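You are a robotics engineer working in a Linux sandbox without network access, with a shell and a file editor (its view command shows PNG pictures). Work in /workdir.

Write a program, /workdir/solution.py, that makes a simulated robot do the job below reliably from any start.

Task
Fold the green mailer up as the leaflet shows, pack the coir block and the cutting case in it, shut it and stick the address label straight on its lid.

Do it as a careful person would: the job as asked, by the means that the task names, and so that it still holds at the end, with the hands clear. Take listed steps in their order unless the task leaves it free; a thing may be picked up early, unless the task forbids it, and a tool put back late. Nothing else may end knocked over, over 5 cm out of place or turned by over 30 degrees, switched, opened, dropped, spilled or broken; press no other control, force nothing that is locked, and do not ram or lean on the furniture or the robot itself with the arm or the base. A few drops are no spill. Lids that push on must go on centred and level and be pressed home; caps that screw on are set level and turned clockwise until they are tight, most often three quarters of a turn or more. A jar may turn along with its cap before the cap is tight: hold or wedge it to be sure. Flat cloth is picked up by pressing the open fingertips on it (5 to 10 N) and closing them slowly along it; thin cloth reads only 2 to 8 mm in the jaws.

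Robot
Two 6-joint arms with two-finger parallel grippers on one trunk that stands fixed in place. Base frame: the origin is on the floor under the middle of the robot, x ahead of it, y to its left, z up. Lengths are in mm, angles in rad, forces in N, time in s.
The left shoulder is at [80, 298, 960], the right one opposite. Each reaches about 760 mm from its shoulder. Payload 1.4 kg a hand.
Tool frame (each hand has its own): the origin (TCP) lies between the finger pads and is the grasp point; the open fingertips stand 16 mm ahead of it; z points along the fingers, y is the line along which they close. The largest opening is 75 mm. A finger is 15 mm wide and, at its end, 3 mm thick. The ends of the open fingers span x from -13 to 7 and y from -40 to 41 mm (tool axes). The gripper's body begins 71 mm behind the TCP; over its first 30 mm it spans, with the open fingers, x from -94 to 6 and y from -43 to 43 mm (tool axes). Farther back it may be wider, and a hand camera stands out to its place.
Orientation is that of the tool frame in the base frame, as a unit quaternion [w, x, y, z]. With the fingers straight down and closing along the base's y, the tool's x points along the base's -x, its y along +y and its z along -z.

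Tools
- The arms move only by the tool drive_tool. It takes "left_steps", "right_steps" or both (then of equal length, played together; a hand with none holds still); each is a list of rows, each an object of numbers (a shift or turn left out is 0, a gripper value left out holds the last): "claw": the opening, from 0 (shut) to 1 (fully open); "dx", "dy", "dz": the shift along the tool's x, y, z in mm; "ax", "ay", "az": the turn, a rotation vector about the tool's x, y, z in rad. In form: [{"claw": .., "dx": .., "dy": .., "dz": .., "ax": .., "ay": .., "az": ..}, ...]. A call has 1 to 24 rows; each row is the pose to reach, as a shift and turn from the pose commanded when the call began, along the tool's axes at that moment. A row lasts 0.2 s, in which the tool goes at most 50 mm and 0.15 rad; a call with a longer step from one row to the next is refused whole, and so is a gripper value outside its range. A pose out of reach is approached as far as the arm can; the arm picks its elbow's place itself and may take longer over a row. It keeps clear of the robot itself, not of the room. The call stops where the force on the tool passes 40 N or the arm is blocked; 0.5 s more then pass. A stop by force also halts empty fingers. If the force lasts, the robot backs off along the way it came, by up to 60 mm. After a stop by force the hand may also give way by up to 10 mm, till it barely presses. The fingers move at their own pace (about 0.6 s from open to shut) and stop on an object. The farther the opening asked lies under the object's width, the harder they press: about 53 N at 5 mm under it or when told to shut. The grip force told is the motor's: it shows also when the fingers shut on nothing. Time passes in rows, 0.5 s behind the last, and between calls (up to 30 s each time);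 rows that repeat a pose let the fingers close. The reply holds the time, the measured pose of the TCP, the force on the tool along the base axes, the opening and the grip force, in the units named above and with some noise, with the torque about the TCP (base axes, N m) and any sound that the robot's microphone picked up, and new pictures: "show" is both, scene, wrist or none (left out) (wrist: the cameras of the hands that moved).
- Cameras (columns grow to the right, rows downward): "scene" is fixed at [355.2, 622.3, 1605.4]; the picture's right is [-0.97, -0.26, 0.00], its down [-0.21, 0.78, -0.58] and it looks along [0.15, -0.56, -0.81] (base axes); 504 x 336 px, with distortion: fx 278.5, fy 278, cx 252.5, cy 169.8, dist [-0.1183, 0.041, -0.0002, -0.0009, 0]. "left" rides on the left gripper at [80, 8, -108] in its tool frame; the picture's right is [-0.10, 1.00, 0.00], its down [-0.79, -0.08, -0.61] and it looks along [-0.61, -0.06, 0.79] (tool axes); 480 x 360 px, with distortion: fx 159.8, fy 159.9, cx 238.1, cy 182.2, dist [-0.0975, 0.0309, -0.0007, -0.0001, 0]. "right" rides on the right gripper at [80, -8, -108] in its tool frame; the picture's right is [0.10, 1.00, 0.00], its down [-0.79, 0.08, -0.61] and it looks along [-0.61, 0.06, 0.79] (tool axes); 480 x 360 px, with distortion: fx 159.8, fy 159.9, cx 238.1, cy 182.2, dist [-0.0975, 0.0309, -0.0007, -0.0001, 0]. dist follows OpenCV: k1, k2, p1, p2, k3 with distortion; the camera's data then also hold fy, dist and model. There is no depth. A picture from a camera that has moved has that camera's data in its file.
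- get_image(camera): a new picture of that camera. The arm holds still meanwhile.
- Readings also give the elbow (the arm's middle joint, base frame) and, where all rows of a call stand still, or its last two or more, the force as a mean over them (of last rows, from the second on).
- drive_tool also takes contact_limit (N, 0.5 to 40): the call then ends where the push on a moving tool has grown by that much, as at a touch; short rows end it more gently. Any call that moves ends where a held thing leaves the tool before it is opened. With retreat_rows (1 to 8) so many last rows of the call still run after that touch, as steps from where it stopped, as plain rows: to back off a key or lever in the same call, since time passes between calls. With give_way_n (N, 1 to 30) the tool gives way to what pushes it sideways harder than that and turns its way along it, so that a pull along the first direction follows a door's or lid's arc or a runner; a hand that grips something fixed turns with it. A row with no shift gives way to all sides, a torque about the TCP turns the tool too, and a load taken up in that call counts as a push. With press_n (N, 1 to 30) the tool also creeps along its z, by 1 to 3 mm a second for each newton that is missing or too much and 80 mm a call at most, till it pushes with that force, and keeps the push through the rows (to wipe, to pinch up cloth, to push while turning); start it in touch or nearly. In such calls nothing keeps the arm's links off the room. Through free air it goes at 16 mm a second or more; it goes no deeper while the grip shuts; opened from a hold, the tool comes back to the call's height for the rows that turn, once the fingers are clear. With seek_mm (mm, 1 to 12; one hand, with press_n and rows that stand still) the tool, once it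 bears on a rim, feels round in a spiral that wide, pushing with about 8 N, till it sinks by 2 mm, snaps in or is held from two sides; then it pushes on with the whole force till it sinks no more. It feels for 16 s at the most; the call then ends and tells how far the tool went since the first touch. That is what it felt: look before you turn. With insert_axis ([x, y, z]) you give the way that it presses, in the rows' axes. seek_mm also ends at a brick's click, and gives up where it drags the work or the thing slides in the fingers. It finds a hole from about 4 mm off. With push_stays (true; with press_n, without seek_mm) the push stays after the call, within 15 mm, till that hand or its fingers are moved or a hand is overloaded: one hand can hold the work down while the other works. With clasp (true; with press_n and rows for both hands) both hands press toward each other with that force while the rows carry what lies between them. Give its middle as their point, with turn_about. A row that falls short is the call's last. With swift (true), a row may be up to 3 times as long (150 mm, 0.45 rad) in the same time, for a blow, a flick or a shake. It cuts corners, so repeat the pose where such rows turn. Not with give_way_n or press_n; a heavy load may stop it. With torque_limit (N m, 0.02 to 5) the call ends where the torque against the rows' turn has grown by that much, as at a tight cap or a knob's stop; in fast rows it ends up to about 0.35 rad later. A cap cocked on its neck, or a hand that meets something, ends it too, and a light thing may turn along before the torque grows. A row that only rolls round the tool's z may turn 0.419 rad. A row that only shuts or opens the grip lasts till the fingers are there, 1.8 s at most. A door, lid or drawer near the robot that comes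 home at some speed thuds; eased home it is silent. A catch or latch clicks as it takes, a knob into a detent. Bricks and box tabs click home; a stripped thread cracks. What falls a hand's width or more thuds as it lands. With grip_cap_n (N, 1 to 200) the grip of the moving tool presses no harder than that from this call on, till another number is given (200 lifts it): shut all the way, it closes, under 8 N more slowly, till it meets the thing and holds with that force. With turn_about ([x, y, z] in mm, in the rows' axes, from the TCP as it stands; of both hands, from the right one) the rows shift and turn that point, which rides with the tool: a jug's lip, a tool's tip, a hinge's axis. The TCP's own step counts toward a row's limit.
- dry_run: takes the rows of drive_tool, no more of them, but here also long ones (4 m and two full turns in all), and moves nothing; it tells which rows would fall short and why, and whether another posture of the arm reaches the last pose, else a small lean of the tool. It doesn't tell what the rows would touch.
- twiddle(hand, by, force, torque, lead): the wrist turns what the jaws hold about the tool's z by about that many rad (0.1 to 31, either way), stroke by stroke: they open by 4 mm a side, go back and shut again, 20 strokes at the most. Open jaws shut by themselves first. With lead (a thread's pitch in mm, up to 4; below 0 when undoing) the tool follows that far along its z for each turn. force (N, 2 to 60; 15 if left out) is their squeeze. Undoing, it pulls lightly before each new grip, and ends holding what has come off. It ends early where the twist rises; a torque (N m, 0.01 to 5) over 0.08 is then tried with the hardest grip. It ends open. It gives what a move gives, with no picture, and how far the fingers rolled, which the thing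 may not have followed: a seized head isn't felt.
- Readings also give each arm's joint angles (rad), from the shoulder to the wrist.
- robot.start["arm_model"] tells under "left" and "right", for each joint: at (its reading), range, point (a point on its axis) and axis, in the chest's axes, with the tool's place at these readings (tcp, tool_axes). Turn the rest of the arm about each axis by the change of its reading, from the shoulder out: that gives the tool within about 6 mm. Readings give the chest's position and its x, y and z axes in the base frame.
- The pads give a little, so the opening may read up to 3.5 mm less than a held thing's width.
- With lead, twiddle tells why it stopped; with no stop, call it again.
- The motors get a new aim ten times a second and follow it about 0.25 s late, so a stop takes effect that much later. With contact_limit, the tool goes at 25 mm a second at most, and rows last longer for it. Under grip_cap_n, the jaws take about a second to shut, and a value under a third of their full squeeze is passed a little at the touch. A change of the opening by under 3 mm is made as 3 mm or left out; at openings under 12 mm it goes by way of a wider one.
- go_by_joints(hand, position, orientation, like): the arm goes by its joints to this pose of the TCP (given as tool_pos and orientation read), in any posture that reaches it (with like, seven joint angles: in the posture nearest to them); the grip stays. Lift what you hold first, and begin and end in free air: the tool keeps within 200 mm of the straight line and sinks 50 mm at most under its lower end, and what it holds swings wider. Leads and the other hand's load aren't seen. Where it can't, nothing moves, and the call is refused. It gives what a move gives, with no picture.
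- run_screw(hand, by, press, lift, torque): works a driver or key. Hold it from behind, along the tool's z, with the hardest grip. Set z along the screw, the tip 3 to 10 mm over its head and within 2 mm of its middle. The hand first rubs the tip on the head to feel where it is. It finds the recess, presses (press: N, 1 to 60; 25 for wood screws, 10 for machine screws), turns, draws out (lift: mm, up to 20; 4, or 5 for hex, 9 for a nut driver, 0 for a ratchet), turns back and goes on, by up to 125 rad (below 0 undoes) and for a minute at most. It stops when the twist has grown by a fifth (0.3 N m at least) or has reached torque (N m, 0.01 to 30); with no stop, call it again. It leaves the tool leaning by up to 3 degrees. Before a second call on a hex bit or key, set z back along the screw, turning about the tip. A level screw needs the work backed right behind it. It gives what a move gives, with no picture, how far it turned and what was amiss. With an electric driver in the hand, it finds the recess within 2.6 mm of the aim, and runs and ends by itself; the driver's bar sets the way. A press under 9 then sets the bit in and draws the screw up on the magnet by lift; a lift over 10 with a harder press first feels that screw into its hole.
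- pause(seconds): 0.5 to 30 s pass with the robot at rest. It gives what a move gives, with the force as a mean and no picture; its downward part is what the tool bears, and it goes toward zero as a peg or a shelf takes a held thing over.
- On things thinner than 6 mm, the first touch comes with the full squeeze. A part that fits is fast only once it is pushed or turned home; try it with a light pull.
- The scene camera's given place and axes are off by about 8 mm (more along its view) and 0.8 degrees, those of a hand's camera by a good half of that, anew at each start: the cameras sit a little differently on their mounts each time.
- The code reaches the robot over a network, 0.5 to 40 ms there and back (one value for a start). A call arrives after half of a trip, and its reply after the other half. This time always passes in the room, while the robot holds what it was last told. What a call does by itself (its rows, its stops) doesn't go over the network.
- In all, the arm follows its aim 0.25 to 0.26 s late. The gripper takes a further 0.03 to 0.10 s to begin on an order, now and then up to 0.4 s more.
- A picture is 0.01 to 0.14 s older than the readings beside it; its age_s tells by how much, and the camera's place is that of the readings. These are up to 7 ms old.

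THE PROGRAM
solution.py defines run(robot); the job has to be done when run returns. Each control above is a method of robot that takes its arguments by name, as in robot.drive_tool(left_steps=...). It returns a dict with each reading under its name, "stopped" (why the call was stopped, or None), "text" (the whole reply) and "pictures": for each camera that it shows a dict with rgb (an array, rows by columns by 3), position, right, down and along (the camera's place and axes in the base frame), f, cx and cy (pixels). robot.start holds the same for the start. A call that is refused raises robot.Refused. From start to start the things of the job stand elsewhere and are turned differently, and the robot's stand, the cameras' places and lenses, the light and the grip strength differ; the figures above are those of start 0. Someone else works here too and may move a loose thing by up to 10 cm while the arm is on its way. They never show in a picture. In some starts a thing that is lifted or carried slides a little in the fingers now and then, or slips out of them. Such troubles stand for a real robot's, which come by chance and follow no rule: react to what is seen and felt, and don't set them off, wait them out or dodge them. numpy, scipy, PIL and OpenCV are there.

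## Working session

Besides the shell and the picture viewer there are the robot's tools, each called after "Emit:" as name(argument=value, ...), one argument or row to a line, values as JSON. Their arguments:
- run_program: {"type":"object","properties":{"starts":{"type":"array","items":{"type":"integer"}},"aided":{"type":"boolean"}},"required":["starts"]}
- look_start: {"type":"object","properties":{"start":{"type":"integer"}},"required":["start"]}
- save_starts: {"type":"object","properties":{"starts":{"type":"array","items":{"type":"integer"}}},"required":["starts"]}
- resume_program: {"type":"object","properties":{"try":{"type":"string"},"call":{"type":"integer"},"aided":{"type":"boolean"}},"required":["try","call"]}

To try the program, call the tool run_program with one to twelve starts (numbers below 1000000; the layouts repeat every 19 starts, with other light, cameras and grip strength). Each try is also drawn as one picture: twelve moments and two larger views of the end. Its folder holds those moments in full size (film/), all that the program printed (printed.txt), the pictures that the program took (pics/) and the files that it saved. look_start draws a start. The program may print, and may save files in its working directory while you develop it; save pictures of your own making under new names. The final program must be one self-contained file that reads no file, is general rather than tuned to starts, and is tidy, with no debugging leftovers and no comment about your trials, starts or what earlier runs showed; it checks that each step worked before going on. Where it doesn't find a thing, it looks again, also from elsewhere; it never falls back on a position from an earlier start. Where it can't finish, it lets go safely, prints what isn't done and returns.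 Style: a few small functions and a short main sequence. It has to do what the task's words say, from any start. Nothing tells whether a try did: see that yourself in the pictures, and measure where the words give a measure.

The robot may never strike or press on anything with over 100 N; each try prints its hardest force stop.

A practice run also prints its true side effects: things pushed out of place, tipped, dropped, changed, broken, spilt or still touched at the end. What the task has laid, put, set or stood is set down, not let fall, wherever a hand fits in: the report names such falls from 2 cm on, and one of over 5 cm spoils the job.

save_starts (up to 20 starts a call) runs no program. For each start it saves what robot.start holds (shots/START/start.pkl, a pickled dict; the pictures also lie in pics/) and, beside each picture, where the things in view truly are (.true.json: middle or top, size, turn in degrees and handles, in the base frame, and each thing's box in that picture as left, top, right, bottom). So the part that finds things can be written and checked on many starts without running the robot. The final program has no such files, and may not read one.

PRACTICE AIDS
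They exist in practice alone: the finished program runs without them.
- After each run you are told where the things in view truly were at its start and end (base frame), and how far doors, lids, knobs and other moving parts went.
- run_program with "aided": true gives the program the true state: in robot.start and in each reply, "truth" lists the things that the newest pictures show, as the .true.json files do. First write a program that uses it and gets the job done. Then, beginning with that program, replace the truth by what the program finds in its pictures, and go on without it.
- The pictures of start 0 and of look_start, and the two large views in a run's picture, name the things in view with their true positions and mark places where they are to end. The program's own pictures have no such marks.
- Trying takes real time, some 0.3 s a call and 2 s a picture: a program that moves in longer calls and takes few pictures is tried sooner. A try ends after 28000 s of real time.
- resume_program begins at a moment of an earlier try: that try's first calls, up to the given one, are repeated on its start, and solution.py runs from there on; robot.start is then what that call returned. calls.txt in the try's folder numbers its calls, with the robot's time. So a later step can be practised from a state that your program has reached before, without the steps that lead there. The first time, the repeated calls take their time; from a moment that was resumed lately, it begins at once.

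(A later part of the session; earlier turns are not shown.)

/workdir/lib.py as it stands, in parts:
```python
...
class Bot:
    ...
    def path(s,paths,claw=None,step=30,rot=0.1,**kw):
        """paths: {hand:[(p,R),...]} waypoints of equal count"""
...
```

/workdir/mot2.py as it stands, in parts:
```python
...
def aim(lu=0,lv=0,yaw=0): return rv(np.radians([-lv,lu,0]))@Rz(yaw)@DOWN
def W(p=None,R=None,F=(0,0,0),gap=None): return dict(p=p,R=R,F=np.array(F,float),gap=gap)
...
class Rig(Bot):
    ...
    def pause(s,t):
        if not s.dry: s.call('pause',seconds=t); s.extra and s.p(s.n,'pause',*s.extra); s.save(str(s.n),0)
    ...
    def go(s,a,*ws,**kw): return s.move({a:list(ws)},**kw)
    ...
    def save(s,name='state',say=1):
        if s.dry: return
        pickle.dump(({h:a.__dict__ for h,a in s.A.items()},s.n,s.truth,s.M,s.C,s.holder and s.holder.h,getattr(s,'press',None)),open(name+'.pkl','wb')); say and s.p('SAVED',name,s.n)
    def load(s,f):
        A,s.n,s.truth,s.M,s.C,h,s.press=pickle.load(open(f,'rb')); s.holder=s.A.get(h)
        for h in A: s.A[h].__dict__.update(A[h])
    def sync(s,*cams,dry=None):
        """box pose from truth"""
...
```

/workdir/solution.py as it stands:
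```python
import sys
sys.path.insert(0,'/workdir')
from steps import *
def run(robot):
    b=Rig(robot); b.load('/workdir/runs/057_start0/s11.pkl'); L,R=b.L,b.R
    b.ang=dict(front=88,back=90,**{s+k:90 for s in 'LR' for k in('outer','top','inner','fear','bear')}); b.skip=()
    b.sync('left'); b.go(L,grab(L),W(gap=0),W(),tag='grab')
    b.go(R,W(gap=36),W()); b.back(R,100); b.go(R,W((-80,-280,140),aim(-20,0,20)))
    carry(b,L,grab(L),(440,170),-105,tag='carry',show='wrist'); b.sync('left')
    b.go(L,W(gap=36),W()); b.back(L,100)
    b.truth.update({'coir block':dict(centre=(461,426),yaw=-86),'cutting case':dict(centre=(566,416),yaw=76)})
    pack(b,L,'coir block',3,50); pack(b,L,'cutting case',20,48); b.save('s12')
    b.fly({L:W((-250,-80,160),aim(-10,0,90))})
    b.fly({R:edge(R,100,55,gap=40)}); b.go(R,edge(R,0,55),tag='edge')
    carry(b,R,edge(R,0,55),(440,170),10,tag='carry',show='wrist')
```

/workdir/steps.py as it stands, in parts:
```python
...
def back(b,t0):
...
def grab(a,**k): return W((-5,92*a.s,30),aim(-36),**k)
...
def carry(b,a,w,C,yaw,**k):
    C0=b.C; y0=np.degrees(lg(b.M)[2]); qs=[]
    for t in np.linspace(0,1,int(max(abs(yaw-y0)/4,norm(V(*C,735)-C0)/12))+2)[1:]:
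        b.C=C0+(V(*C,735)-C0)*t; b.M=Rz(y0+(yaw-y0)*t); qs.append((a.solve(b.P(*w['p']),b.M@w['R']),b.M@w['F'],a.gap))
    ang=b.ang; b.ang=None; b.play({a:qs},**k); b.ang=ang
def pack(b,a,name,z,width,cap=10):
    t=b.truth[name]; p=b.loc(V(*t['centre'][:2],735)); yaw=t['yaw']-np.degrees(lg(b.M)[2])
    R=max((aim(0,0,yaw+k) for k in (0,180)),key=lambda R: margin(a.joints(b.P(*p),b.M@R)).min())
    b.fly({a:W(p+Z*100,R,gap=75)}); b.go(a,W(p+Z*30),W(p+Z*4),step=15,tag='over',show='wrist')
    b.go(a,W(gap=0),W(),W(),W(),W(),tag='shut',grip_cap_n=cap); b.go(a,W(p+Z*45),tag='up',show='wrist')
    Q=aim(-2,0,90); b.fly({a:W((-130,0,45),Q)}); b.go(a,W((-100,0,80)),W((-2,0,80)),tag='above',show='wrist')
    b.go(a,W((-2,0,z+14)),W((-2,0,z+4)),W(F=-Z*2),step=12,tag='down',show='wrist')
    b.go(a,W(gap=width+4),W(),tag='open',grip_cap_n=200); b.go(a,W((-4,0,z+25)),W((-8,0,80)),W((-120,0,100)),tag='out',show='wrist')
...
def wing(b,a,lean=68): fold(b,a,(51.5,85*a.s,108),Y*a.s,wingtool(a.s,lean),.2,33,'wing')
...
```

```bash
cd /workdir && cat steps.py box.py dry.py
```

```text
from mot2 import *
def easy(a,p):
    """the hand's most comfortable way to point at p"""
    d=p-base(a.s); r=np.hypot(d[0],d[1]); return Rz(np.degrees(np.arctan2(d[1],d[0])))@aim(-np.clip((r-330)*.15,0,60))
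def slide(b,C,yaw,tips,N=8):
    """two fingertips press on the flat blank and carry it"""
    d=(yaw-np.degrees(lg(b.M)[2])+180)%360-180; C=V(*C,735); C0=b.C; M0=b.M; b.M=np.eye(3); paths={}
    for a,tip in zip((b.L,b.R),tips):
        P=[(C-C0)*t+Rz(d*t)@M0@V(*tip,3) for t in np.linspace(0,1,7)]; R=easy(a,C0+P[3])
        F=[unit(q-p)*0.33*N-Z*N for p,q in zip(P,P[1:])]
        paths[a]=[W(P[0]+60*Z,R,gap=0),W(P[0]),W(F=-Z*N),W(F=F[0])]+[W(p,F=f) for p,f in zip(P[1:],F)]+[W(F=-Z*N),W(),W(P[-1]+80*Z)]
    b.fly({a:p[0] for a,p in paths.items()})
    b.move({a:p[1:3] for a,p in paths.items()},tag='press')
    b.move({a:p[3:-3] for a,p in paths.items()},step=12,tag='turn')
    b.move({a:p[-3:] for a,p in paths.items()})
    b.C=C; b.M=Rz(d)@M0
def swing(H,out,t):
    """point on a hinge, flat direction of the panel, angle -> along the panel, normal towards its inner face"""
    out=V(*out); return out*cos(t)+Z*sin(t),Z*cos(t)-out*sin(t)
def peg(H,out,length,t,slope,M,depth=14):
    """waypoint of a shut fingertip under a panel at angle t"""
    e,n=swing(H,out,t); r=length-depth
    return W(V(*H,1.5)+e*r-n*(4+depth*np.tan(np.radians(max(slope-t,0)))),F=n*M/r*1000)
def grip(t,F=0,out=0,gap=None,N=0):
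    e,n=swing(0,X,t); d=cos(55)*e+sin(55)*Y; return W(V(51.5,50,1.5)+e*180+d*out,tool(-d,Y),F=F*n-N*e,gap=gap)
def back(b,t0):
    L,R=b.L,b.R
    H=aim(-14,10,-90)
    b.fly({L:grip(60,out=90,gap=40)});  b.fly({R:W((0,-50,90),H,gap=0)}); b.hold(R,(8,-50),H,(1,0),tag='hold'); b.sync('left')
    w=grip(t0+10,out=70,gap=40); b.fly({L:w})
    b.go(L,grip(t0,out=65),grip(t0),tag='grasp',show='wrist'); b.go(L,W(gap=0),W(),W(),tag='shut')
    b.go(L,*[grip(t,1.6) for t in np.arange(t0+10,96,10)],grip(96,1.6),tag='b96',show='both')
    b.unhold(R,20); b.go(R,W((-10,-60,80)),W((-90,-110,110),aim(-25,10,-80))); b.fly({R:W((-250,-130,170),aim(-20,0,-45))})
    def down(t,N): w=grip(t); w['F']=-Z*N; return w
    b.go(L,*[down(t,3+(t>130)*2) for t in (96,105,115,125,135,142)],tag='b148',show='wrist')
    e,n=swing(0,X,140); at=V(51.5,-60,1.5)+e*50-n*3
    b.fly({R:W(at+V(-30,-20,130),aim(-15,5,65))}); b.go(R,W(at+12*Z),W(at),tag='on',show='wrist')
    for t,N in((146,8),(150,14),(153,20)):
        e,n=swing(0,X,t-3); b.move({L:[down(146,2)],R:[W(V(51.5,-60,1.5)+e*50-n*3,F=(-.3*N,0,-N))]},tag='press',show='wrist')
    b.pause(8); b.go(R,W(),W(at+V(-30,-20,130)),tag='up',show='wrist'); b.fly({R:W((-250,-130,170),aim(-20,0,-45))})
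    b.go(L,*[down(t,1) for t in (135,120,105,89)],tag='b89')
    for f in (.33,.67,1): b.C=V(430,50+100*f,735); b.M=Rz(65-47*f); b.go(L,grip(89),tag='carry')
def wall(t,v,r=30,floor=0,skew=0,F=0,gap=None):
    """jaws round the front wall, which stands at t to the table"""
    e,n=swing(0,-X,t); return W(V(51.5,v,1.5)+103*swing(0,-X,floor)[0]+e*r,tool(-e*cos(skew)-Y*sin(skew),Y),F=-Z*F,gap=gap)
def rock(b,E,v=-60):
    L,R=b.L,b.R; P=aim(-62,0,-90); H=b.M.T@aim(15,15,-60); at=(0,(b.C[0]-E+42)/b.M[1,0]); up=swing(0,-X,28)[1]*37.5
    b.fly({R:W(V(-135,v,60)+up,P,gap=75),L:W((*at,60),H,gap=0)})
    b.go(L,W((*at,8))); b.go(L,W((*at,-14),F=-Z),step=4,tag='rock',show='wrist')
    b.go(R,W(V(-135,v,20)+up),W(V(-85,v,10)+up),step=12,tag='under',show='wrist')
    b.move({L:[W((*at,0)),W((*at,60))],R:[W(),W(gap=0)]},step=10,tag='release',show='wrist')
    b.go(R,wall(24,v,floor=8),tag='level',show='wrist')
def floor(b,v,r):
    L,R=b.L,b.R; H=aim(5,28,-90)
    b.go(L,W((72,v+40,70),H)); b.hold(L,(72,v+40),H,(-1,0),tag='hold')
    b.go(R,*[wall(t+10,v,r,floor=t) for t in (15,30,45)],step=12,tag='floor',show='wrist'); b.pause(4)
    b.go(R,wall(35,v,r,floor=25),step=12); b.unhold(L,30); b.go(L,W((50,140,150)))
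    b.go(R,wall(35,v,r,floor=10),wall(35,v,r,F=2),*[wall(t,v,r,F=3.5) for t in (50,65,82)],tag='wall95',show='wrist')
    b.go(R,wall(65,v,r),wall(45,v,r),W(gap=40),wall(45,v,r+70),tag='off',show='wrist')
    b.fly({R:W((-200,-200,170),aim(-30,0,0))})
def front(b,t0,f0):
    L=b.L; w=lambda t,r=32,**k: wall(t,30+(r-32)*.36,r,skew=20,**k); t0+=f0
    b.fly({L:w(80,110,floor=f0,gap=40)}); b.go(L,w(t0+10,75,floor=f0),w(t0,floor=f0),tag='grasp',show='wrist'); b.go(L,W(gap=0),W(),tag='shut')
    b.go(L,w(t0),*[w(t,F=3.5+(t>125)*3.5) for t in np.linspace(t0+10,152,7)],tag='f154',show='wrist'); b.pause(5)
    b.go(L,*[w(t,F=1) for t in (135,115,91)]); b.C=V(430,50,735); b.M=Rz(65); b.go(L,w(91),W(gap=50),w(100,110,floor=f0),tag='off',show='wrist')
def upright(a,t,out=0,**k):
    e,n=swing(0,-X,t); d=e*cos(40)+Y*a.s*sin(40); return W(V(-51.5,45*a.s,1.5)+e*30+d*out,tool(-d,Y*a.s),**k)
def pinch(b,a,t0):
    """jaws round the upright front wall"""
    b.fly({a:upright(a,t0,110,gap=36)}); b.go(a,upright(a,t0),tag='pinch',show='wrist'); b.go(a,W(gap=0),W(),upright(a,82),tag='shut')
def ear(b,a,g,wa,top=146):
    """g: -1 front, +1 back"""
    s=a.s; ew,nw=swing(0,X*g,wa); H=V(51.5*g,92.4*s,1.5)+ew*14
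    def w(t,F=0,r=38,up=0,off=5):
        e=Y*s*cos(t)+nw*sin(t); n=nw*cos(t)-Y*s*sin(t); f=lambda *v: np.interp(t,(0,90,150),v)
        return W(H+e*r-n*off+Z*up,aim(f(-35,-22,-21),f(32,32,22)*s,f(55,68,80)*s) if g>0 else aim(f(-35,-12,0),f(25,30,28)*s,f(60,70,75)*s),F=n*F,gap=0)
    b.fly({a:w(-5,r=100,up=90,off=14)}); b.go(a,w(-5,r=60,up=15,off=14),w(-5,off=14),tag='ear',show='wrist')
    b.go(a,w(0,2),w(25,2),w(50,1.2),step=10,tag='e50',show='wrist')
    b.go(a,*[w(t,1.2) for t in (70,90)],step=10,tag='e90',show='wrist')
    b.go(a,*[w(t,1.2) for t in (110,130,top)],step=10,tag='etop',show='wrist'); b.pause(4)
    b.go(a,w(125,1),w(100),w(80),w(80,off=40,up=70),step=12,tag='eoff',show='wrist')
def side(b,a,h,hold,tilt=8,lift=26):
    s=a.s; out=Y*s; R=lambda lean: Rx(-lean*s)@aim(-30)
    arc=lambda t,M: {**peg((-5,95.7*s),out,123.3,t,47,M,depth=17),'R':R(np.interp(t,(0,90),(48,25)))}
    b.fly({a:W((-5,250*s,60),R(48),gap=0)})
    b.go(h,W(F=-Z),W(Rx(tilt*s)@(hold['p']+Y*s*100)-Y*s*100+Z*lift,Rx(tilt*s)@hold['R']),tag='lift',show='wrist')
    b.go(a,W((-5,245*s,12)),W((-5,200*s,10)),step=12,tag='under',show='wrist')
    b.go(h,hold,W(F=-Z*8),step=10,tag='press'); b.sync(a.h)
    b.go(a,*[arc(t,.17) for t in (12,25,40,55,70,88)],step=12,tag='s90',show='wrist')
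    b.go(a,*[fork(a,f,0) for f in (100,115,130,150)],step=8,tag='s150',show='wrist')
    tuck(b,a)
def fork(a,f,gap=None,F=3.5):
    s=a.s; out=Y*s; e,n=swing(0,out,f); B=V(np.interp(f,(155,195),(-5,26)),94*s,62)+e*43-n*3; gap=np.interp(f,(195,230,255),(118,106,100))-B[1]*s if gap is None else gap
    return W(B+out*gap/2,Rx(-np.interp(f,(90,150),(25,0))*s)@aim(-np.interp(f,(155,195),(30,44))),F=(n if f<180 else -Z*cos(f-180))*F,gap=gap)
def tuck(b,a):
    s=a.s
    b.go(a,fork(a,155,30),fork(a,160),fork(a,180),fork(a,195),step=8,tag='s195',show='wrist')
    b.go(a,*[fork(a,f) for f in (210,225,240)],step=8,tag='s240',show='wrist')
    click(b,a)
def click(b,a):
    s=a.s; b.go(a,W((26,90*s,22),gap=24),W((26,92*s,22),gap=12),W(gap=0),step=8,tag='pinch',show='wrist')
    b.go(a,W(),W(),tag='cap',show='wrist',grip_cap_n=4)
    b.go(a,W((26,92*s,11)),step=4,tag='down',show='wrist'); a.lever=V(6,0,-77)
    for N in (5,10,15): b.go(a,W(F=-Z*N),tag='click',show='wrist')
    b.go(a,W(F=-Z*3,gap=24),W(),W((20,92*s,25)),tag='eased',show='wrist',grip_cap_n=200); a.lever=V(0,0,0)
def grab(a,**k): return W((-5,92*a.s,30),aim(-36),**k)
def seat(b,a):
    """push the front wall upright"""
    w=lambda t,up=0,**k: W(V(-51.5,55*a.s,1.5+up)+swing(0,-X,t)[0]*40-swing(0,-X,t)[1]*5,aim(-30,20*a.s,-90*a.s),**k)
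    b.fly({a:w(50,70,gap=0)}); b.go(a,w(55),w(91,F=X*1.5),step=8,tag='seat',show='wrist'); b.go(a,w(60),w(60,70),step=10,tag='seat',show='wrist')
def nudge(b,a,t0=62):
    """push the lid upright from behind"""
    def w(t,v=112,**k):
        e,n=swing(0,X,t); return W(V(51.5,v*a.s,1.5)+e*120-n*5,aim(-10,60*a.s,60*a.s),**k)
    b.fly({a:w(t0,190,gap=0)}); b.go(a,w(t0),w(91),step=10,tag='nudge',show='wrist'); b.pause(1); b.go(a,w(70),w(70,190),step=12,tag='nudged',show='wrist')
def carry(b,a,w,C,yaw,**k):
    C0=b.C; y0=np.degrees(lg(b.M)[2]); qs=[]
    for t in np.linspace(0,1,int(max(abs(yaw-y0)/4,norm(V(*C,735)-C0)/12))+2)[1:]:
        b.C=C0+(V(*C,735)-C0)*t; b.M=Rz(y0+(yaw-y0)*t); qs.append((a.solve(b.P(*w['p']),b.M@w['R']),b.M@w['F'],a.gap))
    ang=b.ang; b.ang=None; b.play({a:qs},**k); b.ang=ang
def pack(b,a,name,z,width,cap=10):
    t=b.truth[name]; p=b.loc(V(*t['centre'][:2],735)); yaw=t['yaw']-np.degrees(lg(b.M)[2])
    R=max((aim(0,0,yaw+k) for k in (0,180)),key=lambda R: margin(a.joints(b.P(*p),b.M@R)).min())
    b.fly({a:W(p+Z*100,R,gap=75)}); b.go(a,W(p+Z*30),W(p+Z*4),step=15,tag='over',show='wrist')
    b.go(a,W(gap=0),W(),W(),W(),W(),tag='shut',grip_cap_n=cap); b.go(a,W(p+Z*45),tag='up',show='wrist')
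    Q=aim(-2,0,90); b.fly({a:W((-130,0,45),Q)}); b.go(a,W((-100,0,80)),W((-2,0,80)),tag='above',show='wrist')
    b.go(a,W((-2,0,z+14)),W((-2,0,z+4)),W(F=-Z*2),step=12,tag='down',show='wrist')
    b.go(a,W(gap=width+4),W(),tag='open',grip_cap_n=200); b.go(a,W((-4,0,z+25)),W((-8,0,80)),W((-120,0,100)),tag='out',show='wrist')
def wingtool(s,lean): return tool((0,-s*sin(lean),-cos(lean)),-Z)
def edge(a,out=0,lean=68,**k):
    R=wingtool(a.s,lean); return W(V(51.5,62*a.s,113)-R[:,2]*out,R,**k)
def crease(H,e0,R,t,r=36,F=0,gap=None,back=7):
    e,n=e0*cos(t)-X*sin(t),-X*cos(t)-e0*sin(t); B=V(*H)+e*r-n*np.interp(t,(0,90),(4,2))
    gap=(50 if t<90 else H[0]-B[0]+1.5+back) if gap is None else gap
    return W(B+X*gap/2,R,F=n*F*(t<125)+e0*0,gap=gap)
def fold(b,a,H,e0,R,M,r,name):
    w=lambda t,m=0,**k: crease(H,e0,R,t,r,m*M/r*1000,**k)
    far=w(-18); far['p']=far['p']-R[:,2]*50; b.fly({a:far}); b.go(a,w(-18),tag=name,show='wrist')
    b.go(a,w(0,1),w(20,1),w(45,.8),step=8,tag='c45',show='wrist')
    b.go(a,w(70,.8),w(90,.8),w(110,.8),w(130),step=8,tag='c130',show='wrist')
    b.go(a,w(145,back=5),w(160,back=3),w(172,back=1),W(V(*H)-e0*r-X*2,gap=0),W(),step=8,tag='flat',show='wrist',grip_cap_n=25)
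def wing(b,a,lean=68): fold(b,a,(51.5,85*a.s,108),Y*a.s,wingtool(a.s,lean),.2,33,'wing')
def tilted(w,t,**k):
    Q=Ry(-t); H=V(51.5,0,60.8); return W(H+Q@(w['p']-H),Q@w['R'],**k)
def held(a,t,lean,out=0,**k): return tilted(W(V(49.5,52*a.s,108)-wingtool(a.s,lean)[:,2]*out,wingtool(a.s,lean)),t,**k)
def onlid(t,f,r,v,lean,off=4,F=0,**k):
    """fingertip on the flap (r>0) or on the lid (r<0)"""
    d=lambda t: V(-sin(t),0,cos(t)); psi=t+f*(r>0); n=d(psi+90)
    return W(V(51.5,v,60.8)+99.4*d(t)+r*d(psi)-n*off,aim(-lean,-20,75),F=n*F,**k)
def shut(b,lean):
    L,R=b.L,b.R; v=-30
    b.go(L,*[held(L,t,lean,F=-Z*5) for t in (0,15,30,45)],step=10,tag='lid45',show='both')
    b.fly({R:onlid(45,0,44,v,10,off=50,gap=0)}); b.go(R,onlid(45,0,44,v,10,off=6),tag='flap',show='wrist')
    b.go(R,onlid(45,10,44,v,10,F=6),onlid(45,30,44,v,12,F=6),onlid(45,55,42,v,15,F=5),step=8,tag='f55',show='wrist')
    b.go(R,onlid(45,80,40,v,25,F=5),onlid(45,100,36,v,35,F=5),onlid(45,113,32,v,38,F=5),step=8,tag='f113',show='wrist')
    b.move({L:[held(L,t,lean,F=-Z*5) for t in (55,66)],R:[onlid(t,113,30,v,40,F=5) for t in (55,66)]},step=8,tag='lid66',show='wrist')
    b.go(R,onlid(66,100,25,v,40,off=14),W((-65,v,125),aim(-25,-20,75)),W((-20,v,125)),onlid(66,0,-20,v,20,F=1),step=12,tag='top',show='wrist')
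    b.go(L,held(L,66,lean,gap=14),held(L,66,lean,45,gap=24),held(L,60,lean,100),step=10,tag='out',show='wrist')
    b.go(R,*[onlid(t,0,-20,v,20,F=3) for t in (75,83,90)],step=8,tag='lid90',show='wrist')
    b.go(R,onlid(90,0,-20,v,20,F=9),tag='press',show='wrist'); b.pause(3); b.unhold(R,80,tag='off',show='both')
from lib import *
import cv2
def sym(h): return h+[(u,-v) for u,v in h[::-1]]
def symu(h): return h+[(-u,v) for u,v in h[::-1]]
EAR=[(54.5,92.4),(108,92.4),(106.3,116),(92.3,140),(58,140),(55,136)]
# name: parent, point on hinge, axis, outline
PAN={'floor':(None,(0,0),(0,1),sym([(-51.5,95.7),(51.5,95.7)])),
 'front':('floor',(-51.5,0),(0,1),sym([(-98.6,0.1),(-103.4,8.5),(-110,10.5),(-110,93),(-51.5,93)])),
 'back':('floor',(51.5,0),(0,-1),sym([(51.5,93),(110.8,93)])),
 'lid':('back',(110.8,0),(0,-1),sym([(110.8,85),(210.2,85)])),
 'flap':('lid',(210.2,0),(0,-1),sym([(210.2,80),(241.7,80),(250.7,77.6),(258.6,71),(262.8,60)]))}
for n,s in (('L',1),('R',-1)):
    for k,par,v,o in (('fear','front',92.4,[(-u,v) for u,v in EAR]),('bear','back',92.4,EAR),('outer','floor',95.7,symu([(53,95.7),(53,154.8)])),
        ('top',n+'outer',154.8,symu([(50,154.8),(49.2,161.7)])),('inner',n+'top',161.7,symu([(49.2,161.7),(46,219),(9,219),(9,222)])),
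        ('wing','lid',85,[(112,85),(118.6,103.4),(131.7,118.3),(154.3,134.3),(186,134.3),(203,85)])):
        PAN[n+k]=(par,(0,s*v),(s,0),[(u,s*v) for u,v in o])
def frames(ang):
    T={None:(np.eye(3),np.zeros(3))}
    for k,(par,o,ax,_) in PAN.items():
        R,t=T[par]; o=V(*o,1.5); Q=rv(V(*ax,0)*np.radians(ang.get(k,0))); T[k]=(R@Q,t+R@(o-Q@o))
    return T
def filled(o,d=5):
    o=np.array(o,np.float32); u,v=np.meshgrid(np.arange(o[:,0].min(),o[:,0].max(),d*2),np.arange(o[:,1].min(),o[:,1].max(),d*2))
    P=[p for p in zip(u.ravel(),v.ravel()) if cv2.pointPolygonTest(o,(float(p[0]),float(p[1])),False)>=0]
    for a,b in zip(o,np.roll(o,-1,0)): P+=list(np.linspace(a,b,int(np.linalg.norm(b-a)/d)+2))
    return np.array(P)
FILL={k:filled(p[3]) for k,p in PAN.items()}
def panels(ang,fill=False):
    T=frames(ang); out={}
    for k,p in PAN.items():
        o=FILL[k] if fill else np.array(p[3],float); out[k]=np.c_[o,np.full(len(o),1.5)]@T[k][0].T+T[k][1]
    return out
#!/usr/bin/env python3
"""offline check of solution.py: joint margins, hand-hand and hand-table clearance, hand vs folded mailer (b.ang)"""
import sys,pickle,os,runpy
sys.path.insert(0,'/workdir')
from mot2 import *
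from box import panels
from scipy.spatial import ConvexHull
def box(x,y,h): return np.array([(a,b,16-c) for a in x for b in y for c in h],float)
NAMES='tip+ fin+ tip- fin- plate motor cam stalk wrist fore'.split()
def parts(w):
    out=[]
    for g in (1,-1):
        f=lambda h,x,t: box((x,5),(g*w/2,g*(w/2+t)),(h,))
        out+=[np.vstack([f(0,-6,2.5),f(22,-24,5.5)]),np.vstack([f(22,-24,5.5),f(45,-48,15),f(65,-72,23),f(77,-95,23)])]
    return out+[box((-98,6),(-43,43),(77,100)),box((-72,-16),(-28,28),(100,225)),box((65,100),(-18,18),(112,152)),box((-16,70),(-5,5),(130,140))]
def dense(H):
    i,j=np.triu_indices(len(H),1); return np.vstack([H[i]+(H[j]-H[i])*t for t in (0,.2,.4,.6,.8,1)])
def ring(c,n):
    e=unit(np.cross(n,(.3,.5,.8))); f=np.cross(n,e); return np.array([c+32*(e*cos(t)+f*sin(t)) for t in range(0,360,45)])
def hand(a,q,gap):
    p,R,P,A=fk(a.s,q+a.off); Hs=[p+H@R.T for H in parts(gap)]
    cube=lambda c,r: c+r*np.array([(x,y,z) for x in(-1,1) for y in(-1,1) for z in(-1,1)])
    Hs+=[np.vstack([ring(P[4]+A[4]*25,A[4]),ring(P[4]-A[4]*98,A[4])]),np.vstack([cube(P[3],28),cube(P[2],28)])]
    return [H@a.B.T+a.t for H in Hs]
def dist(Xp,H):
    E=ConvexHull(H).equations; return (Xp@E[:,:3].T+E[:,3]).max(1).min()
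def gap(A,B):
    Xp=np.vstack([dense(H) for H in A]); return min(dist(Xp,H) for H in B)
def dry(s,qs,tag):
    N=len(next(iter(qs.values()))); g=1e9; low={a:1e9 for a in qs}; mar={a:(1e9,0) for a in qs}; hit={a:(99,'') for a in qs}; body={a:min(room(a.s,q[0]) for q in qs[a]) for a in qs}
    ang=getattr(s,'ang',None)
    if ang is not None: PP={k:s.C+v@s.M.T for k,v in panels(ang,fill=True).items() if k not in getattr(s,'skip',())}
    for i in list(range(0,N,2))+[N-1]:
        st={a:(qs[a][i][0],qs[a][i][2]) if a in qs else (a.qd,a.gap) for a in s.A.values()}
        H={a:hand(a,*st[a]) for a in st}; g=min(g,gap(H[s.L],H[s.R]),gap(H[s.R],H[s.L]))
        for a in qs:
            low[a]=min(low[a],min(h[:,2].min() for h in H[a][4:])-735)
            m=margin(st[a][0]); mar[a]=min(mar[a],(m.min(),m.argmin()))
            if ang is not None:
                for n,h in zip(NAMES,H[a]):
                    E=ConvexHull(h).equations
                    for k,v in PP.items():
                        if v[:,2].max()>742: hit[a]=min(hit[a],((v@E[:,:3].T+E[:,3]).max(1).min()-1.5,n+'/'+k))
    for a in qs: a.q=a.qd
    print(f'{tag:8s} gap {g:4.0f}',*[f'| {a.h[0]} {s.here(a).round().astype(int)} low {low[a]:.0f} mar {mar[a][0]:.0f}(j{mar[a][1]})'+(f' BODY {body[a]:.0f}' if body[a]<25 else '')+(f' near {hit[a][0]:.0f} {hit[a][1]}' if hit[a][0]<15 else '') for a in qs])
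class Fake: start=pickle.load(open('/workdir/shots/0/start.pkl','rb'))
if __name__=='__main__':
    Rig.dry=staticmethod(dry); os.chdir('/workdir/tmp'); runpy.run_path('/workdir/solution.py')['run'](Fake())
```

```bash
cd /workdir && cat > solution.py <<'EOF'
import sys
sys.path.insert(0,'/workdir')
from steps import *
def run(robot):
    b=Rig(robot); b.load('/workdir/runs/057_start0/s11.pkl'); L,R=b.L,b.R
    b.ang=dict(front=88,back=90,**{s+k:90 for s in 'LR' for k in('outer','top','inner','fear','bear')}); b.skip=()
    b.sync('left'); b.go(L,grab(L),W(gap=0),W(),tag='grab')
    b.go(R,W(gap=36),W()); b.back(R,100); b.go(R,W((-80,-280,140),aim(-20,0,20)))
    carry(b,L,grab(L),(440,170),-105,tag='carry',show='wrist'); b.sync('left')
    b.go(L,W(gap=36),W()); b.back(L,50); b.go(L,W((-110,80,100),aim(-10,0,40)),tag='off')
    b.truth.update({'coir block':dict(centre=(461,426),yaw=-86),'cutting case':dict(centre=(566,416),yaw=76)})
    pack(b,L,'coir block',3,50); pack(b,L,'cutting case',20,48); b.save('s12')
    b.go(L,W((-110,80,100),aim(-10,0,40),gap=36)); g=grab(L); b.go(L,W(g['p']-g['R'][:,2]*50,g['R']),g,tag='grab'); b.go(L,W(gap=0),W())
    carry(b,L,grab(L),(455,10),2,tag='carry',show='both'); b.sync('left'); b.save('s13')
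EOF
./dry.py; cat scan.py; cat tmp/s3.py; cat ll; cat sheet.py
```

```text
grab     gap   41 | l [-5 92 30] low 49 mar 41(j2) near -5 fin+/Louter
         gap   41 | r [ -8 -86  30] low 62 mar 60(j4) near -5 fin-/Rtop
         gap   41 | r [-67 -88 111] low 62 mar 57(j3) near 6 fin-/Router
         gap   62 | r [ -80 -280  140] low 151 mar 49(j2)
carry    gap  150 | l [-5 92 30] low 62 mar 25(j5)
         gap  160 | l [-5 92 30] low 62 mar 25(j5) near 4 fin+/Louter
         gap  160 | l [-34  92  70] low 62 mar 15(j3) near 13 fin-/flap
off      gap  177 | l [-110   80  100] low 111 mar 6(j3) near 11 tip+/Louter
         gap  219 | l [-253  -46  100] low 171 mar 7(j3)
over     gap  314 | l [-253  -46    4] low 81 mar 33(j3)
shut     gap  361 | l [-253  -46    4] low 81 mar 44(j5)
up       gap  341 | l [-253  -46   45] low 102 mar 40(j3)
         gap  235 | l [-130    0   45] low 120 mar 36(j3)
above    gap  156 | l [-2  0 80] low 138 mar 32(j3) near 11 plate/Lwing
down     gap  157 | l [-2  0  7] low 82 mar 35(j3) near 11 plate/Lwing
open     gap  157 | l [-2  0  7] low 82 mar 45(j3) near 2 fin+/front
out      gap  158 | l [-120    0  100] low 103 mar 26(j3) near 6 fin-/Lwing
         gap  142 | l [-270   58  100] low 176 mar 9(j5)
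over     gap  155 | l [-270   58    4] low 81 mar 9(j5)
shut     gap  157 | l [-270   58    4] low 81 mar 9(j5)
up       gap  155 | l [-270   58   45] low 102 mar 9(j5)
         gap  160 | l [-130    0   45] low 120 mar 15(j5)
above    gap  156 | l [-2  0 80] low 138 mar 32(j3) near 11 plate/Lwing
down     gap  157 | l [-2  0 24] low 99 mar 35(j3) near 11 plate/Lwing
open     gap  157 | l [-2  0 24] low 99 mar 42(j3) near 5 fin-/lid
out      gap  160 | l [-120    0  100] low 120 mar 26(j3) near 7 fin-/lid
         gap  212 | l [-110   80  100] low 170 mar 6(j3)
grab     gap  160 | l [-5 92 30] low 62 mar 10(j3) near 11 tip+/Louter
         gap  160 | l [-5 92 30] low 62 mar 25(j5) near -5 fin+/Louter
carry    gap  105 | l [-5 92 30] low 62 mar 30(j5)
"""scan(step, xs, ys, yaws): joint margin / body room of a step over box poses"""
import sys; sys.path.insert(0,'/workdir')
from steps import *
import os; os.chdir('/workdir/tmp')
class Fake: start=pickle.load(open('/workdir/shots/0/start.pkl','rb'))
def rec(s,qs,tag):
    for a in qs:
        Q=np.array([q[0] for q in qs[a]]); a.q=a.qd
        if a in s.seen: m=margin(Q); s.m=min(s.m,(m.min(),a.h[0]+str(m.min(0).argmin()))); s.r_=min(s.r_,room(a.s,Q).min())
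        s.seen.add(a)
Rig.dry=staticmethod(rec)
def scan(step,xs,ys,yaws):
    for x in xs:
        print('x',x,'yaw',*[f'{w:9d}' for w in yaws])
        for y in ys:
            o=[]
            for w in yaws:
                b=Rig(Fake()); b.C=V(x,y,735); b.M=Rz(w); b.m=(99,''); b.r_=99; b.seen=set(); step(b); o.append(f'{b.m[0]:3.0f}{b.m[1]:2s}/{b.r_:3.0f}')
            print(f'   y{y:5d}',*o)
import sys; sys.path.insert(0,'/workdir')
from scan import *
for name,f in (('wingL',lambda b: wing(b,b.L,70)),('wingR',lambda b: wing(b,b.R,55)),('shut',lambda b:(b.fly({b.L:held(b.L,0,70)}),shut(b,70)))):
    print(name); scan(f,(420,460),(0,60),(-15,0,15,30))
#!/bin/bash
d=$(ls -d /workdir/runs/* | sort -V | tail -1); [ -n "$1" ] && d=$(ls -d /workdir/runs/$1* | tail -1); echo $d; cut -c1-220 $d/log.txt | sed 's/  */ /g; s/\[ /[/g'
#!/usr/bin/env python3
"""sheet.py RUN cam [cols] [scale] [from] [to] [crop x0 y0 x1 y1] -> tmp/c.png"""
import sys,glob,cv2,numpy as np,os
run=sorted(glob.glob(f'/workdir/runs/{sys.argv[1]}*'))[-1] if sys.argv[1]!='last' else max(glob.glob('/workdir/runs/*'),key=lambda p:int(os.path.basename(p).split('_')[0]))
cam=sys.argv[2]; a=sys.argv[3:]
cols=int(a[0]) if a else 4; sc=float(a[1]) if len(a)>1 else 0.7
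lo=int(a[2]) if len(a)>2 else 0; hi=int(a[3]) if len(a)>3 else 9999
fs=[f for f in sorted(glob.glob(run+'/pics/*.png')) if any(c in os.path.basename(f) for c in cam.split(',')) and lo<=int(os.path.basename(f).split('_')[0])<=hi]
ims=[]
for f in fs:
    im=cv2.imread(f)
    if len(a)>4: x0,y0,x1,y1=map(int,a[4:8]); im=im[y0:y1,x0:x1]
    else: im=cv2.copyMakeBorder(im,0,360-im.shape[0],0,504-im.shape[1],0)
    im=cv2.resize(im,None,fx=sc,fy=sc,interpolation=cv2.INTER_AREA if sc<1 else cv2.INTER_CUBIC)
    cv2.putText(im,os.path.basename(f)[:-4],(3,14),0,0.5,(0,255,255),1); ims.append(im)
while len(ims)%cols: ims.append(ims[0]*0)
if not ims: ims=[np.zeros((8,8,3),np.uint8)]*cols
cv2.imwrite('/workdir/tmp/c.png',np.vstack([np.hstack(ims[i:i+cols]) for i in range(0,len(ims),cols)]))
print(run,len(fs))
```

Emit:
resume_program(
  try="057_start0",
  call=154,
  aided=true,
)

```text
start 0: the program ran to its end; ended at 385 s after 35 calls; force stops 0; side effects: swap box left side is still touched; swap box left inner is still touched; picture: runs/059_start0/film.png
truly, at the start (base frame, mm): green mailer middle [463.0, 121.0, 736.0], turned -82.0 degrees; coir block middle [461.0, 426.0, 743.0], turned -86.0 degrees; green mailer inside top [467.0, 121.0, 738.0], turned -82.0 degrees; cutting case middle [566.0, 416.0, 743.0], turned 76.0 degrees; address label middle [530.0, -239.0, 810.0], turned -115.0 degrees; green mailer right front ear middle [399.0, -3.0, 736.0], turned to -0.0 degrees (shut 90.0, open 0.0); green mailer front wall middle [383.0, 110.0, 736.0], turned to 0.0 degrees (shut 90.0, open 0.0); green mailer right outer wall middle [480.0, -3.0, 736.0], turned to -0.0 degrees (shut 90.0, open 0.0); green mailer left front ear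 middle [369.0, 224.0, 736.0], turned to -0.0 degrees (shut 90.0, open 0.0); green mailer right wall top middle [484.0, -36.0, 736.0], turned to -0.0 degrees (shut 90.0, open 0.0); green mailer right inner wall middle [488.0, -68.0, 736.0], turned to -0.0 degrees (shut 90.0, open 0.0); green mailer left wall top middle [442.0, 278.0, 736.0], turned to -0.0 degrees (shut 90.0, open 0.0); green mailer left inner wall middle [438.0, 310.0, 736.0], turned to -0.0 degrees (shut 90.0, open 0.0); green mailer left outer wall middle [446.0, 245.0, 736.0], turned to -0.0 degrees (shut 90.0, open 0.0); green mailer right back ear middle [557.0, 18.0, 736.0], turned to 0.0 degrees (shut 90.0, open 0.0); green mailer left back ear middle [527.0, 245.0, 736.0], turned to 0.0 degrees (shut 90.0, open 0.0)
truly, at the end (base frame, mm): green mailer middle [451.0, 11.0, 737.0], turned -90.0 degrees; cutting case middle [513.0, 367.0, 743.0], turned 124.0 degrees; address label middle [530.0, -239.0, 810.0], turned -115.0 degrees; green mailer left inner wall middle [450.0, 100.0, 768.0], turned to 93.5 degrees (shut 90.0, open 0.0); green mailer left outer wall middle [450.0, 107.0, 767.0], turned to 90.0 degrees (shut 90.0, open 0.0); green mailer left front ear middle [421.0, 103.0, 766.0], turned to 89.5 degrees (shut 90.0, open 0.0); green mailer left wall top middle [451.0, 103.0, 796.0], turned to 87.0 degrees (shut 90.0, open 0.0); green mailer left lid wing middle [504.0, 117.0, 846.0], turned to 1.2 degrees (shut 90.0, open 0.0); green mailer front wall middle [399.0, 10.0, 766.0], turned to 89.6 degrees (shut 90.0, open 0.0); green mailer back wall middle [503.0, 11.0, 766.0], turned to 89.6 degrees (shut 90.0, open 0.0); green mailer lid middle [505.0, 11.0, 846.0], turned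 to -1.2 degrees (shut 90.0, open 0.0); green mailer right inner wall middle [452.0, -78.0, 768.0], turned to 98.4 degrees (shut 90.0, open 0.0); green mailer tuck flap middle [508.0, 11.0, 921.0], turned to -0.3 degrees (shut 90.0, open 0.0); green mailer right wall top middle [452.0, -82.0, 796.0], turned to 80.8 degrees (shut 90.0, open 0.0); green mailer right outer wall middle [452.0, -85.0, 766.0], turned to 89.6 degrees (shut 90.0, open 0.0); green mailer right lid wing middle [506.0, -95.0, 846.0], turned to 0.4 degrees (shut 90.0, open 0.0)
truly, parts that move: green mailer right front ear turns from 90 (shut) to 0 (open) degrees: -0 at the start, -0 to 89.8 on the way, 89.4 at the end; green mailer front wall turns from 90 (shut) to 0 (open) degrees: 0 at the start, 0 to 89.6 on the way, 89.6 at the end; green mailer right outer wall turns from 90 (shut) to 0 (open) degrees: -0 at the start, -0 to 90.3 on the way, 89.6 at the end; green mailer left front ear turns from 90 (shut) to 0 (open) degrees: -0 at the start, -0 to 89.8 on the way, 89.5 at the end; green mailer right wall top turns from 90 (shut) to 0 (open) degrees: -0 at the start, -0 to 81.7 on the way, 80.8 at the end; green mailer right inner wall turns from 90 (shut) to 0 (open) degrees: -0 at the start, -0 to 98.7 on the way, 98.4 at the end; green mailer left wall top turns from 90 (shut) to 0 (open) degrees: -0 at the start, -0 to 88.4 on the way, 87 at the end; green mailer left inner wall turns from 90 (shut) to 0 (open) degrees: -0 at the start, -0 to 93.5 on the way, 93.5 at the end
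```

```bash
cd /workdir && ./ll | cut -c1-150 | grep -v '^ *R\|^ *L\|^ front' ; ./sheet.py last left 4 0.7
```

```text
/workdir/runs/059_start0
155 pic left Linner:91 Louter:90 Rfront ear:90 Rinner:99 Router:90 Rwall top:82 Lwall top:88 Lfront ear:89 front:89 back:90 | box [437 97 736] -9.0 ti
sync [437. 97.2 735. ] -9.2
156 grab l [-5 92 30] d [-1 1 -2] f [-0.5 -0.1 1.2] w 8.6
160 carry l [-5 92 30] d [-3 -3 -3] f [0.5 0.1 0.5] w 8.6
161 pic left Lfront ear:90 Linner:92 Louter:90 Lwall top:88 front:89 back:90 Rinner:98 Rfront ear:89 Rwall top:81 | box [440 173 737] 255.0 tilt 0
sync [440.1 173.2 735. ] -105.0
164 off l [-110 80 100] d [-2 -2 -2] f [0.4 0.3 0.4] w 35.6
166 over l [-250 -45 4] d [-3 -2 0] f [0.4 0.5 -0.2] w 74.6
167 shut l [-250 -45 4] d [-3 -3 -3] f [0.4 0.2 1.1] w 49.8
168 up l [-250 -45 45] d [-2 -3 -2] f [0.4 0.4 0.7] w 49.8
170 above l [-2 0 80] d [0 -4 -7] f [-0.2 -0. 3. ] w 49.8
171 down l [-2 0 7] d [1 -3 1] f [0.1 0.1 -2.5] w 49.8
172 open l [-2 0 7] d [1 -4 -1] f [-0. 0.2 0.6] w 54.1
173 out l [-120 0 100] d [-2 -2 -3] f [0.2 0.6 1. ] w 54.1
175 over l [-267 59 4] d [-3 -2 0] f [0.3 0.5 -0.1] w 74.9
176 shut l [-267 59 4] d [-3 -2 -4] f [0.8 0.1 1.2] w 47.9
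177 up l [-267 59 45] d [-2 -4 -6] f [0.6 0.4 1.5] w 47.9
178 l [-130 0 45] d [-48 8 -5] f [6.2 1.6 3.8] w 28.4 stopped in row 13 (left hand): the held thing left the tool; the commanded pose is now the measu
180 above l [-2 0 80] d [3 1 -2] f [-0.4 -0.1 0.8] w 0.0
181 down l [-2 0 24] d [3 -2 -5] f [-0.6 -0.1 0.1] w 0.0
182 open l [-2 0 24] d [6 -2 -3] f [-1.3 0. 1.5] w 52.1
183 out l [-120 0 100] d [2 0 1] f [-0.4 0. -0.3] w 52.1
SAVED s12 183
185 grab l [-5 92 30] d [2 1 -2] f [-0.3 -0.1 0.7] w 36.0
188 carry l [-5 92 30] d [-1 -1 -1] f [0.4 -0. -0.2] w 8.9
189 pic left Linner:94 Louter:90 Lfront ear:90 Lwall top:87 front:90 back:90 Rinner:98 Rfront ear:89 Rwall top:81 Router:90 | box [451 11 737] 0.0 til
sync [450.8 10.8 735. ] 0.6
SAVED s13 189
/workdir/runs/059_start0 16
```

View /workdir/tmp/c.png

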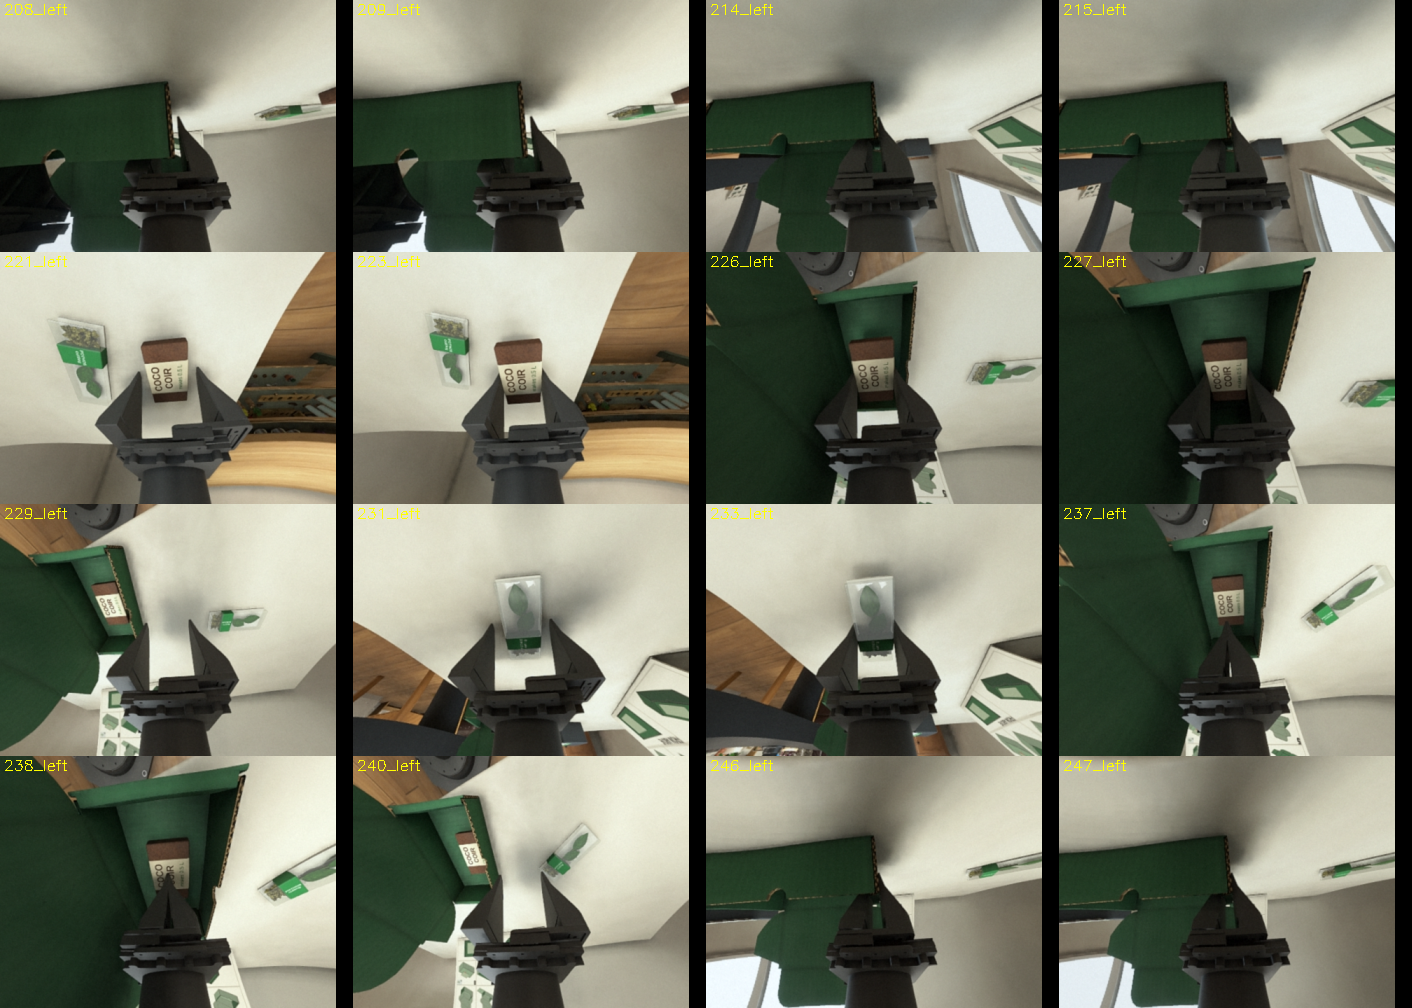

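```bash
cd /workdir
cat > solution.py <<'EOF'
import sys
sys.path.insert(0,'/workdir')
from steps import *
def run(robot):
    b=Rig(robot); b.load('/workdir/runs/059_start0/s13.pkl'); L,R=b.L,b.R
    b.ang=dict(front=88,back=90,**{s+k:90 for s in 'LR' for k in('outer','top','inner','fear','bear')}); b.skip=('Rwing',)
    wing(b,R,55); b.pause(6); b.save('s14')
    b.skip=('Rwing','Lwing'); b.go(L,W(gap=36),W()); b.back(L,80); b.go(L,W((-60,190,120)))
    wing(b,L,70); b.pause(6); b.save('s15')
    b.go(R,W(gap=14),W()); b.back(R,70,tag='off',show='both')
EOF
./dry.py
```

```text
         gap   66 | r [  91 -156  137] low 119 mar 27(j3)
wing     gap  102 | r [  91 -115  108] low 90 mar 32(j4)
c45      gap   98 | r [  55 -110  108] low 90 mar 32(j4)
c130     gap   64 | r [ 42 -65 108] low 90 mar 33(j4) near 7 tip-/lid
flat     gap   56 | r [ 50 -52 108] low 90 mar 35(j4) near -4 fin-/lid
         gap   56 | l [-3 91 30] low 62 mar 55(j2) near 2 fin+/Ltop
         gap   56 | l [-50  90  95] low 62 mar 50(j2) near 11 tip+/Ltop
         gap  100 | l [-60 190 120] low 132 mar 38(j2)
         gap  105 | l [ 91 162 125] low 69 mar 16(j4)
wing     gap  151 | l [ 91 115 108] low 52 mar 15(j4)
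c45      gap  147 | l [ 55 110 108] low 52 mar 15(j4)
c130     gap  104 | l [ 42  65 108] low 52 mar 16(j4) near 7 tip+/lid
flat     gap   92 | l [ 50  52 108] low 52 mar 18(j4) near -4 fin+/flap
         gap   92 | r [ 49 -52 108] low 90 mar 35(j4) near 1 plate/flap
off      gap   92 | r [  49 -109  148] low 90 mar 33(j4) near 1 plate/flap
```

Emit:
resume_program(
  try="059_start0",
  call=189,
  aided=true,
)

```text
start 0: the program ran to its end; ended at 432 s after 19 calls; force stops 0; side effects: none; picture: runs/060_start0/film.png
truly, at the start (base frame, mm): green mailer middle [463.0, 121.0, 736.0], turned -82.0 degrees; coir block middle [461.0, 426.0, 743.0], turned -86.0 degrees; green mailer inside top [467.0, 121.0, 738.0], turned -82.0 degrees; cutting case middle [566.0, 416.0, 743.0], turned 76.0 degrees; address label middle [530.0, -239.0, 810.0], turned -115.0 degrees; green mailer right front ear middle [399.0, -3.0, 736.0], turned to -0.0 degrees (shut 90.0, open 0.0); green mailer front wall middle [383.0, 110.0, 736.0], turned to 0.0 degrees (shut 90.0, open 0.0); green mailer right outer wall middle [480.0, -3.0, 736.0], turned to -0.0 degrees (shut 90.0, open 0.0); green mailer left front ear middle [369.0, 224.0, 736.0], turned to -0.0 degrees (shut 90.0, open 0.0); green mailer right wall top middle [484.0, -36.0, 736.0], turned to -0.0 degrees (shut 90.0, open 0.0); green mailer right inner wall middle [488.0, -68.0, 736.0], turned to -0.0 degrees (shut 90.0, open 0.0); green mailer left wall top middle [442.0, 278.0, 736.0], turned to -0.0 degrees (shut 90.0, open 0.0); green mailer left inner wall middle [438.0, 310.0, 736.0], turned to -0.0 degrees (shut 90.0, open 0.0); green mailer left outer wall middle [446.0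, 245.0, 736.0], turned to -0.0 degrees (shut 90.0, open 0.0); green mailer right back ear middle [557.0, 18.0, 736.0], turned to 0.0 degrees (shut 90.0, open 0.0); green mailer left back ear middle [527.0, 245.0, 736.0], turned to 0.0 degrees (shut 90.0, open 0.0)
truly, at the end (base frame, mm): green mailer middle [401.0, 36.0, 736.0], turned -173.0 degrees; coir block middle [401.0, 33.0, 746.0], turned -173.0 degrees; green mailer inside top [402.0, 32.0, 738.0], turned -173.0 degrees; address label middle [530.0, -239.0, 810.0], turned -115.0 degrees; green mailer left lid wing middle [513.0, -7.0, 846.0], turned to -1.4 degrees (shut 90.0, open 0.0); green mailer left wall top middle [493.0, 46.0, 796.0], turned to 89.7 degrees (shut 90.0, open 0.0); green mailer tuck flap middle [408.0, -21.0, 921.0], turned to 1.1 degrees (shut 90.0, open 0.0); green mailer lid middle [407.0, -19.0, 845.0], turned to -1.3 degrees (shut 90.0, open 0.0); green mailer left outer wall middle [497.0, 47.0, 766.0], turned to 89.5 degrees (shut 90.0, open 0.0); green mailer back wall middle [407.0, -16.0, 766.0], turned to 88.9 degrees (shut 90.0, open 0.0); label feeder middle [573.0, -259.0, 772.0], turned -115.0 degrees; green mailer right lid wing middle [302.0, -30.0, 846.0], turned to 0.4 degrees (shut 90.0, open 0.0); green mailer front wall middle [395.0, 87.0, 766.0], turned to 89.5 degrees (shut 90.0, open 0.0); green mailer right inner wall middle [313.0, 26.0, 768.0], turned to 98.5 degrees (shut 90.0, open 0.0); green mailer right outer wall middle [306.0, 25.0, 766.0], turned to 89.6 degrees (shut 90.0, open 0.0); leaflet middle [868.0, 52.0, 868.0], turned -90.0 degrees
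truly, parts that move: green mailer right front ear turns from 90 (shut) to 0 (open) degrees: -0 at the start, -0 to 89.8 on the way, 89.4 at the end; green mailer front wall turns from 90 (shut) to 0 (open) degrees: 0 at the start, 0 to 89.5 on the way, 89.5 at the end; green mailer right outer wall turns from 90 (shut) to 0 (open) degrees: -0 at the start, -0 to 90.3 on the way, 89.6 at the end; green mailer left front ear turns from 90 (shut) to 0 (open) degrees: -0 at the start, -0 to 89.8 on the way, 89.4 at the end; green mailer right wall top turns from 90 (shut) to 0 (open) degrees: -0 at the start, -0 to 81.7 on the way, 80.7 at the end; green mailer right inner wall turns from 90 (shut) to 0 (open) degrees: -0 at the start, -0 to 98.7 on the way, 98.5 at the end; green mailer left wall top turns from 90 (shut) to 0 (open) degrees: -0 at the start, -0 to 90.4 on the way, 89.7 at the end; green mailer left inner wall turns from 90 (shut) to 0 (open) degrees: -0 at the start, -0 to 92.2 on the way, 89.6 at the end
```

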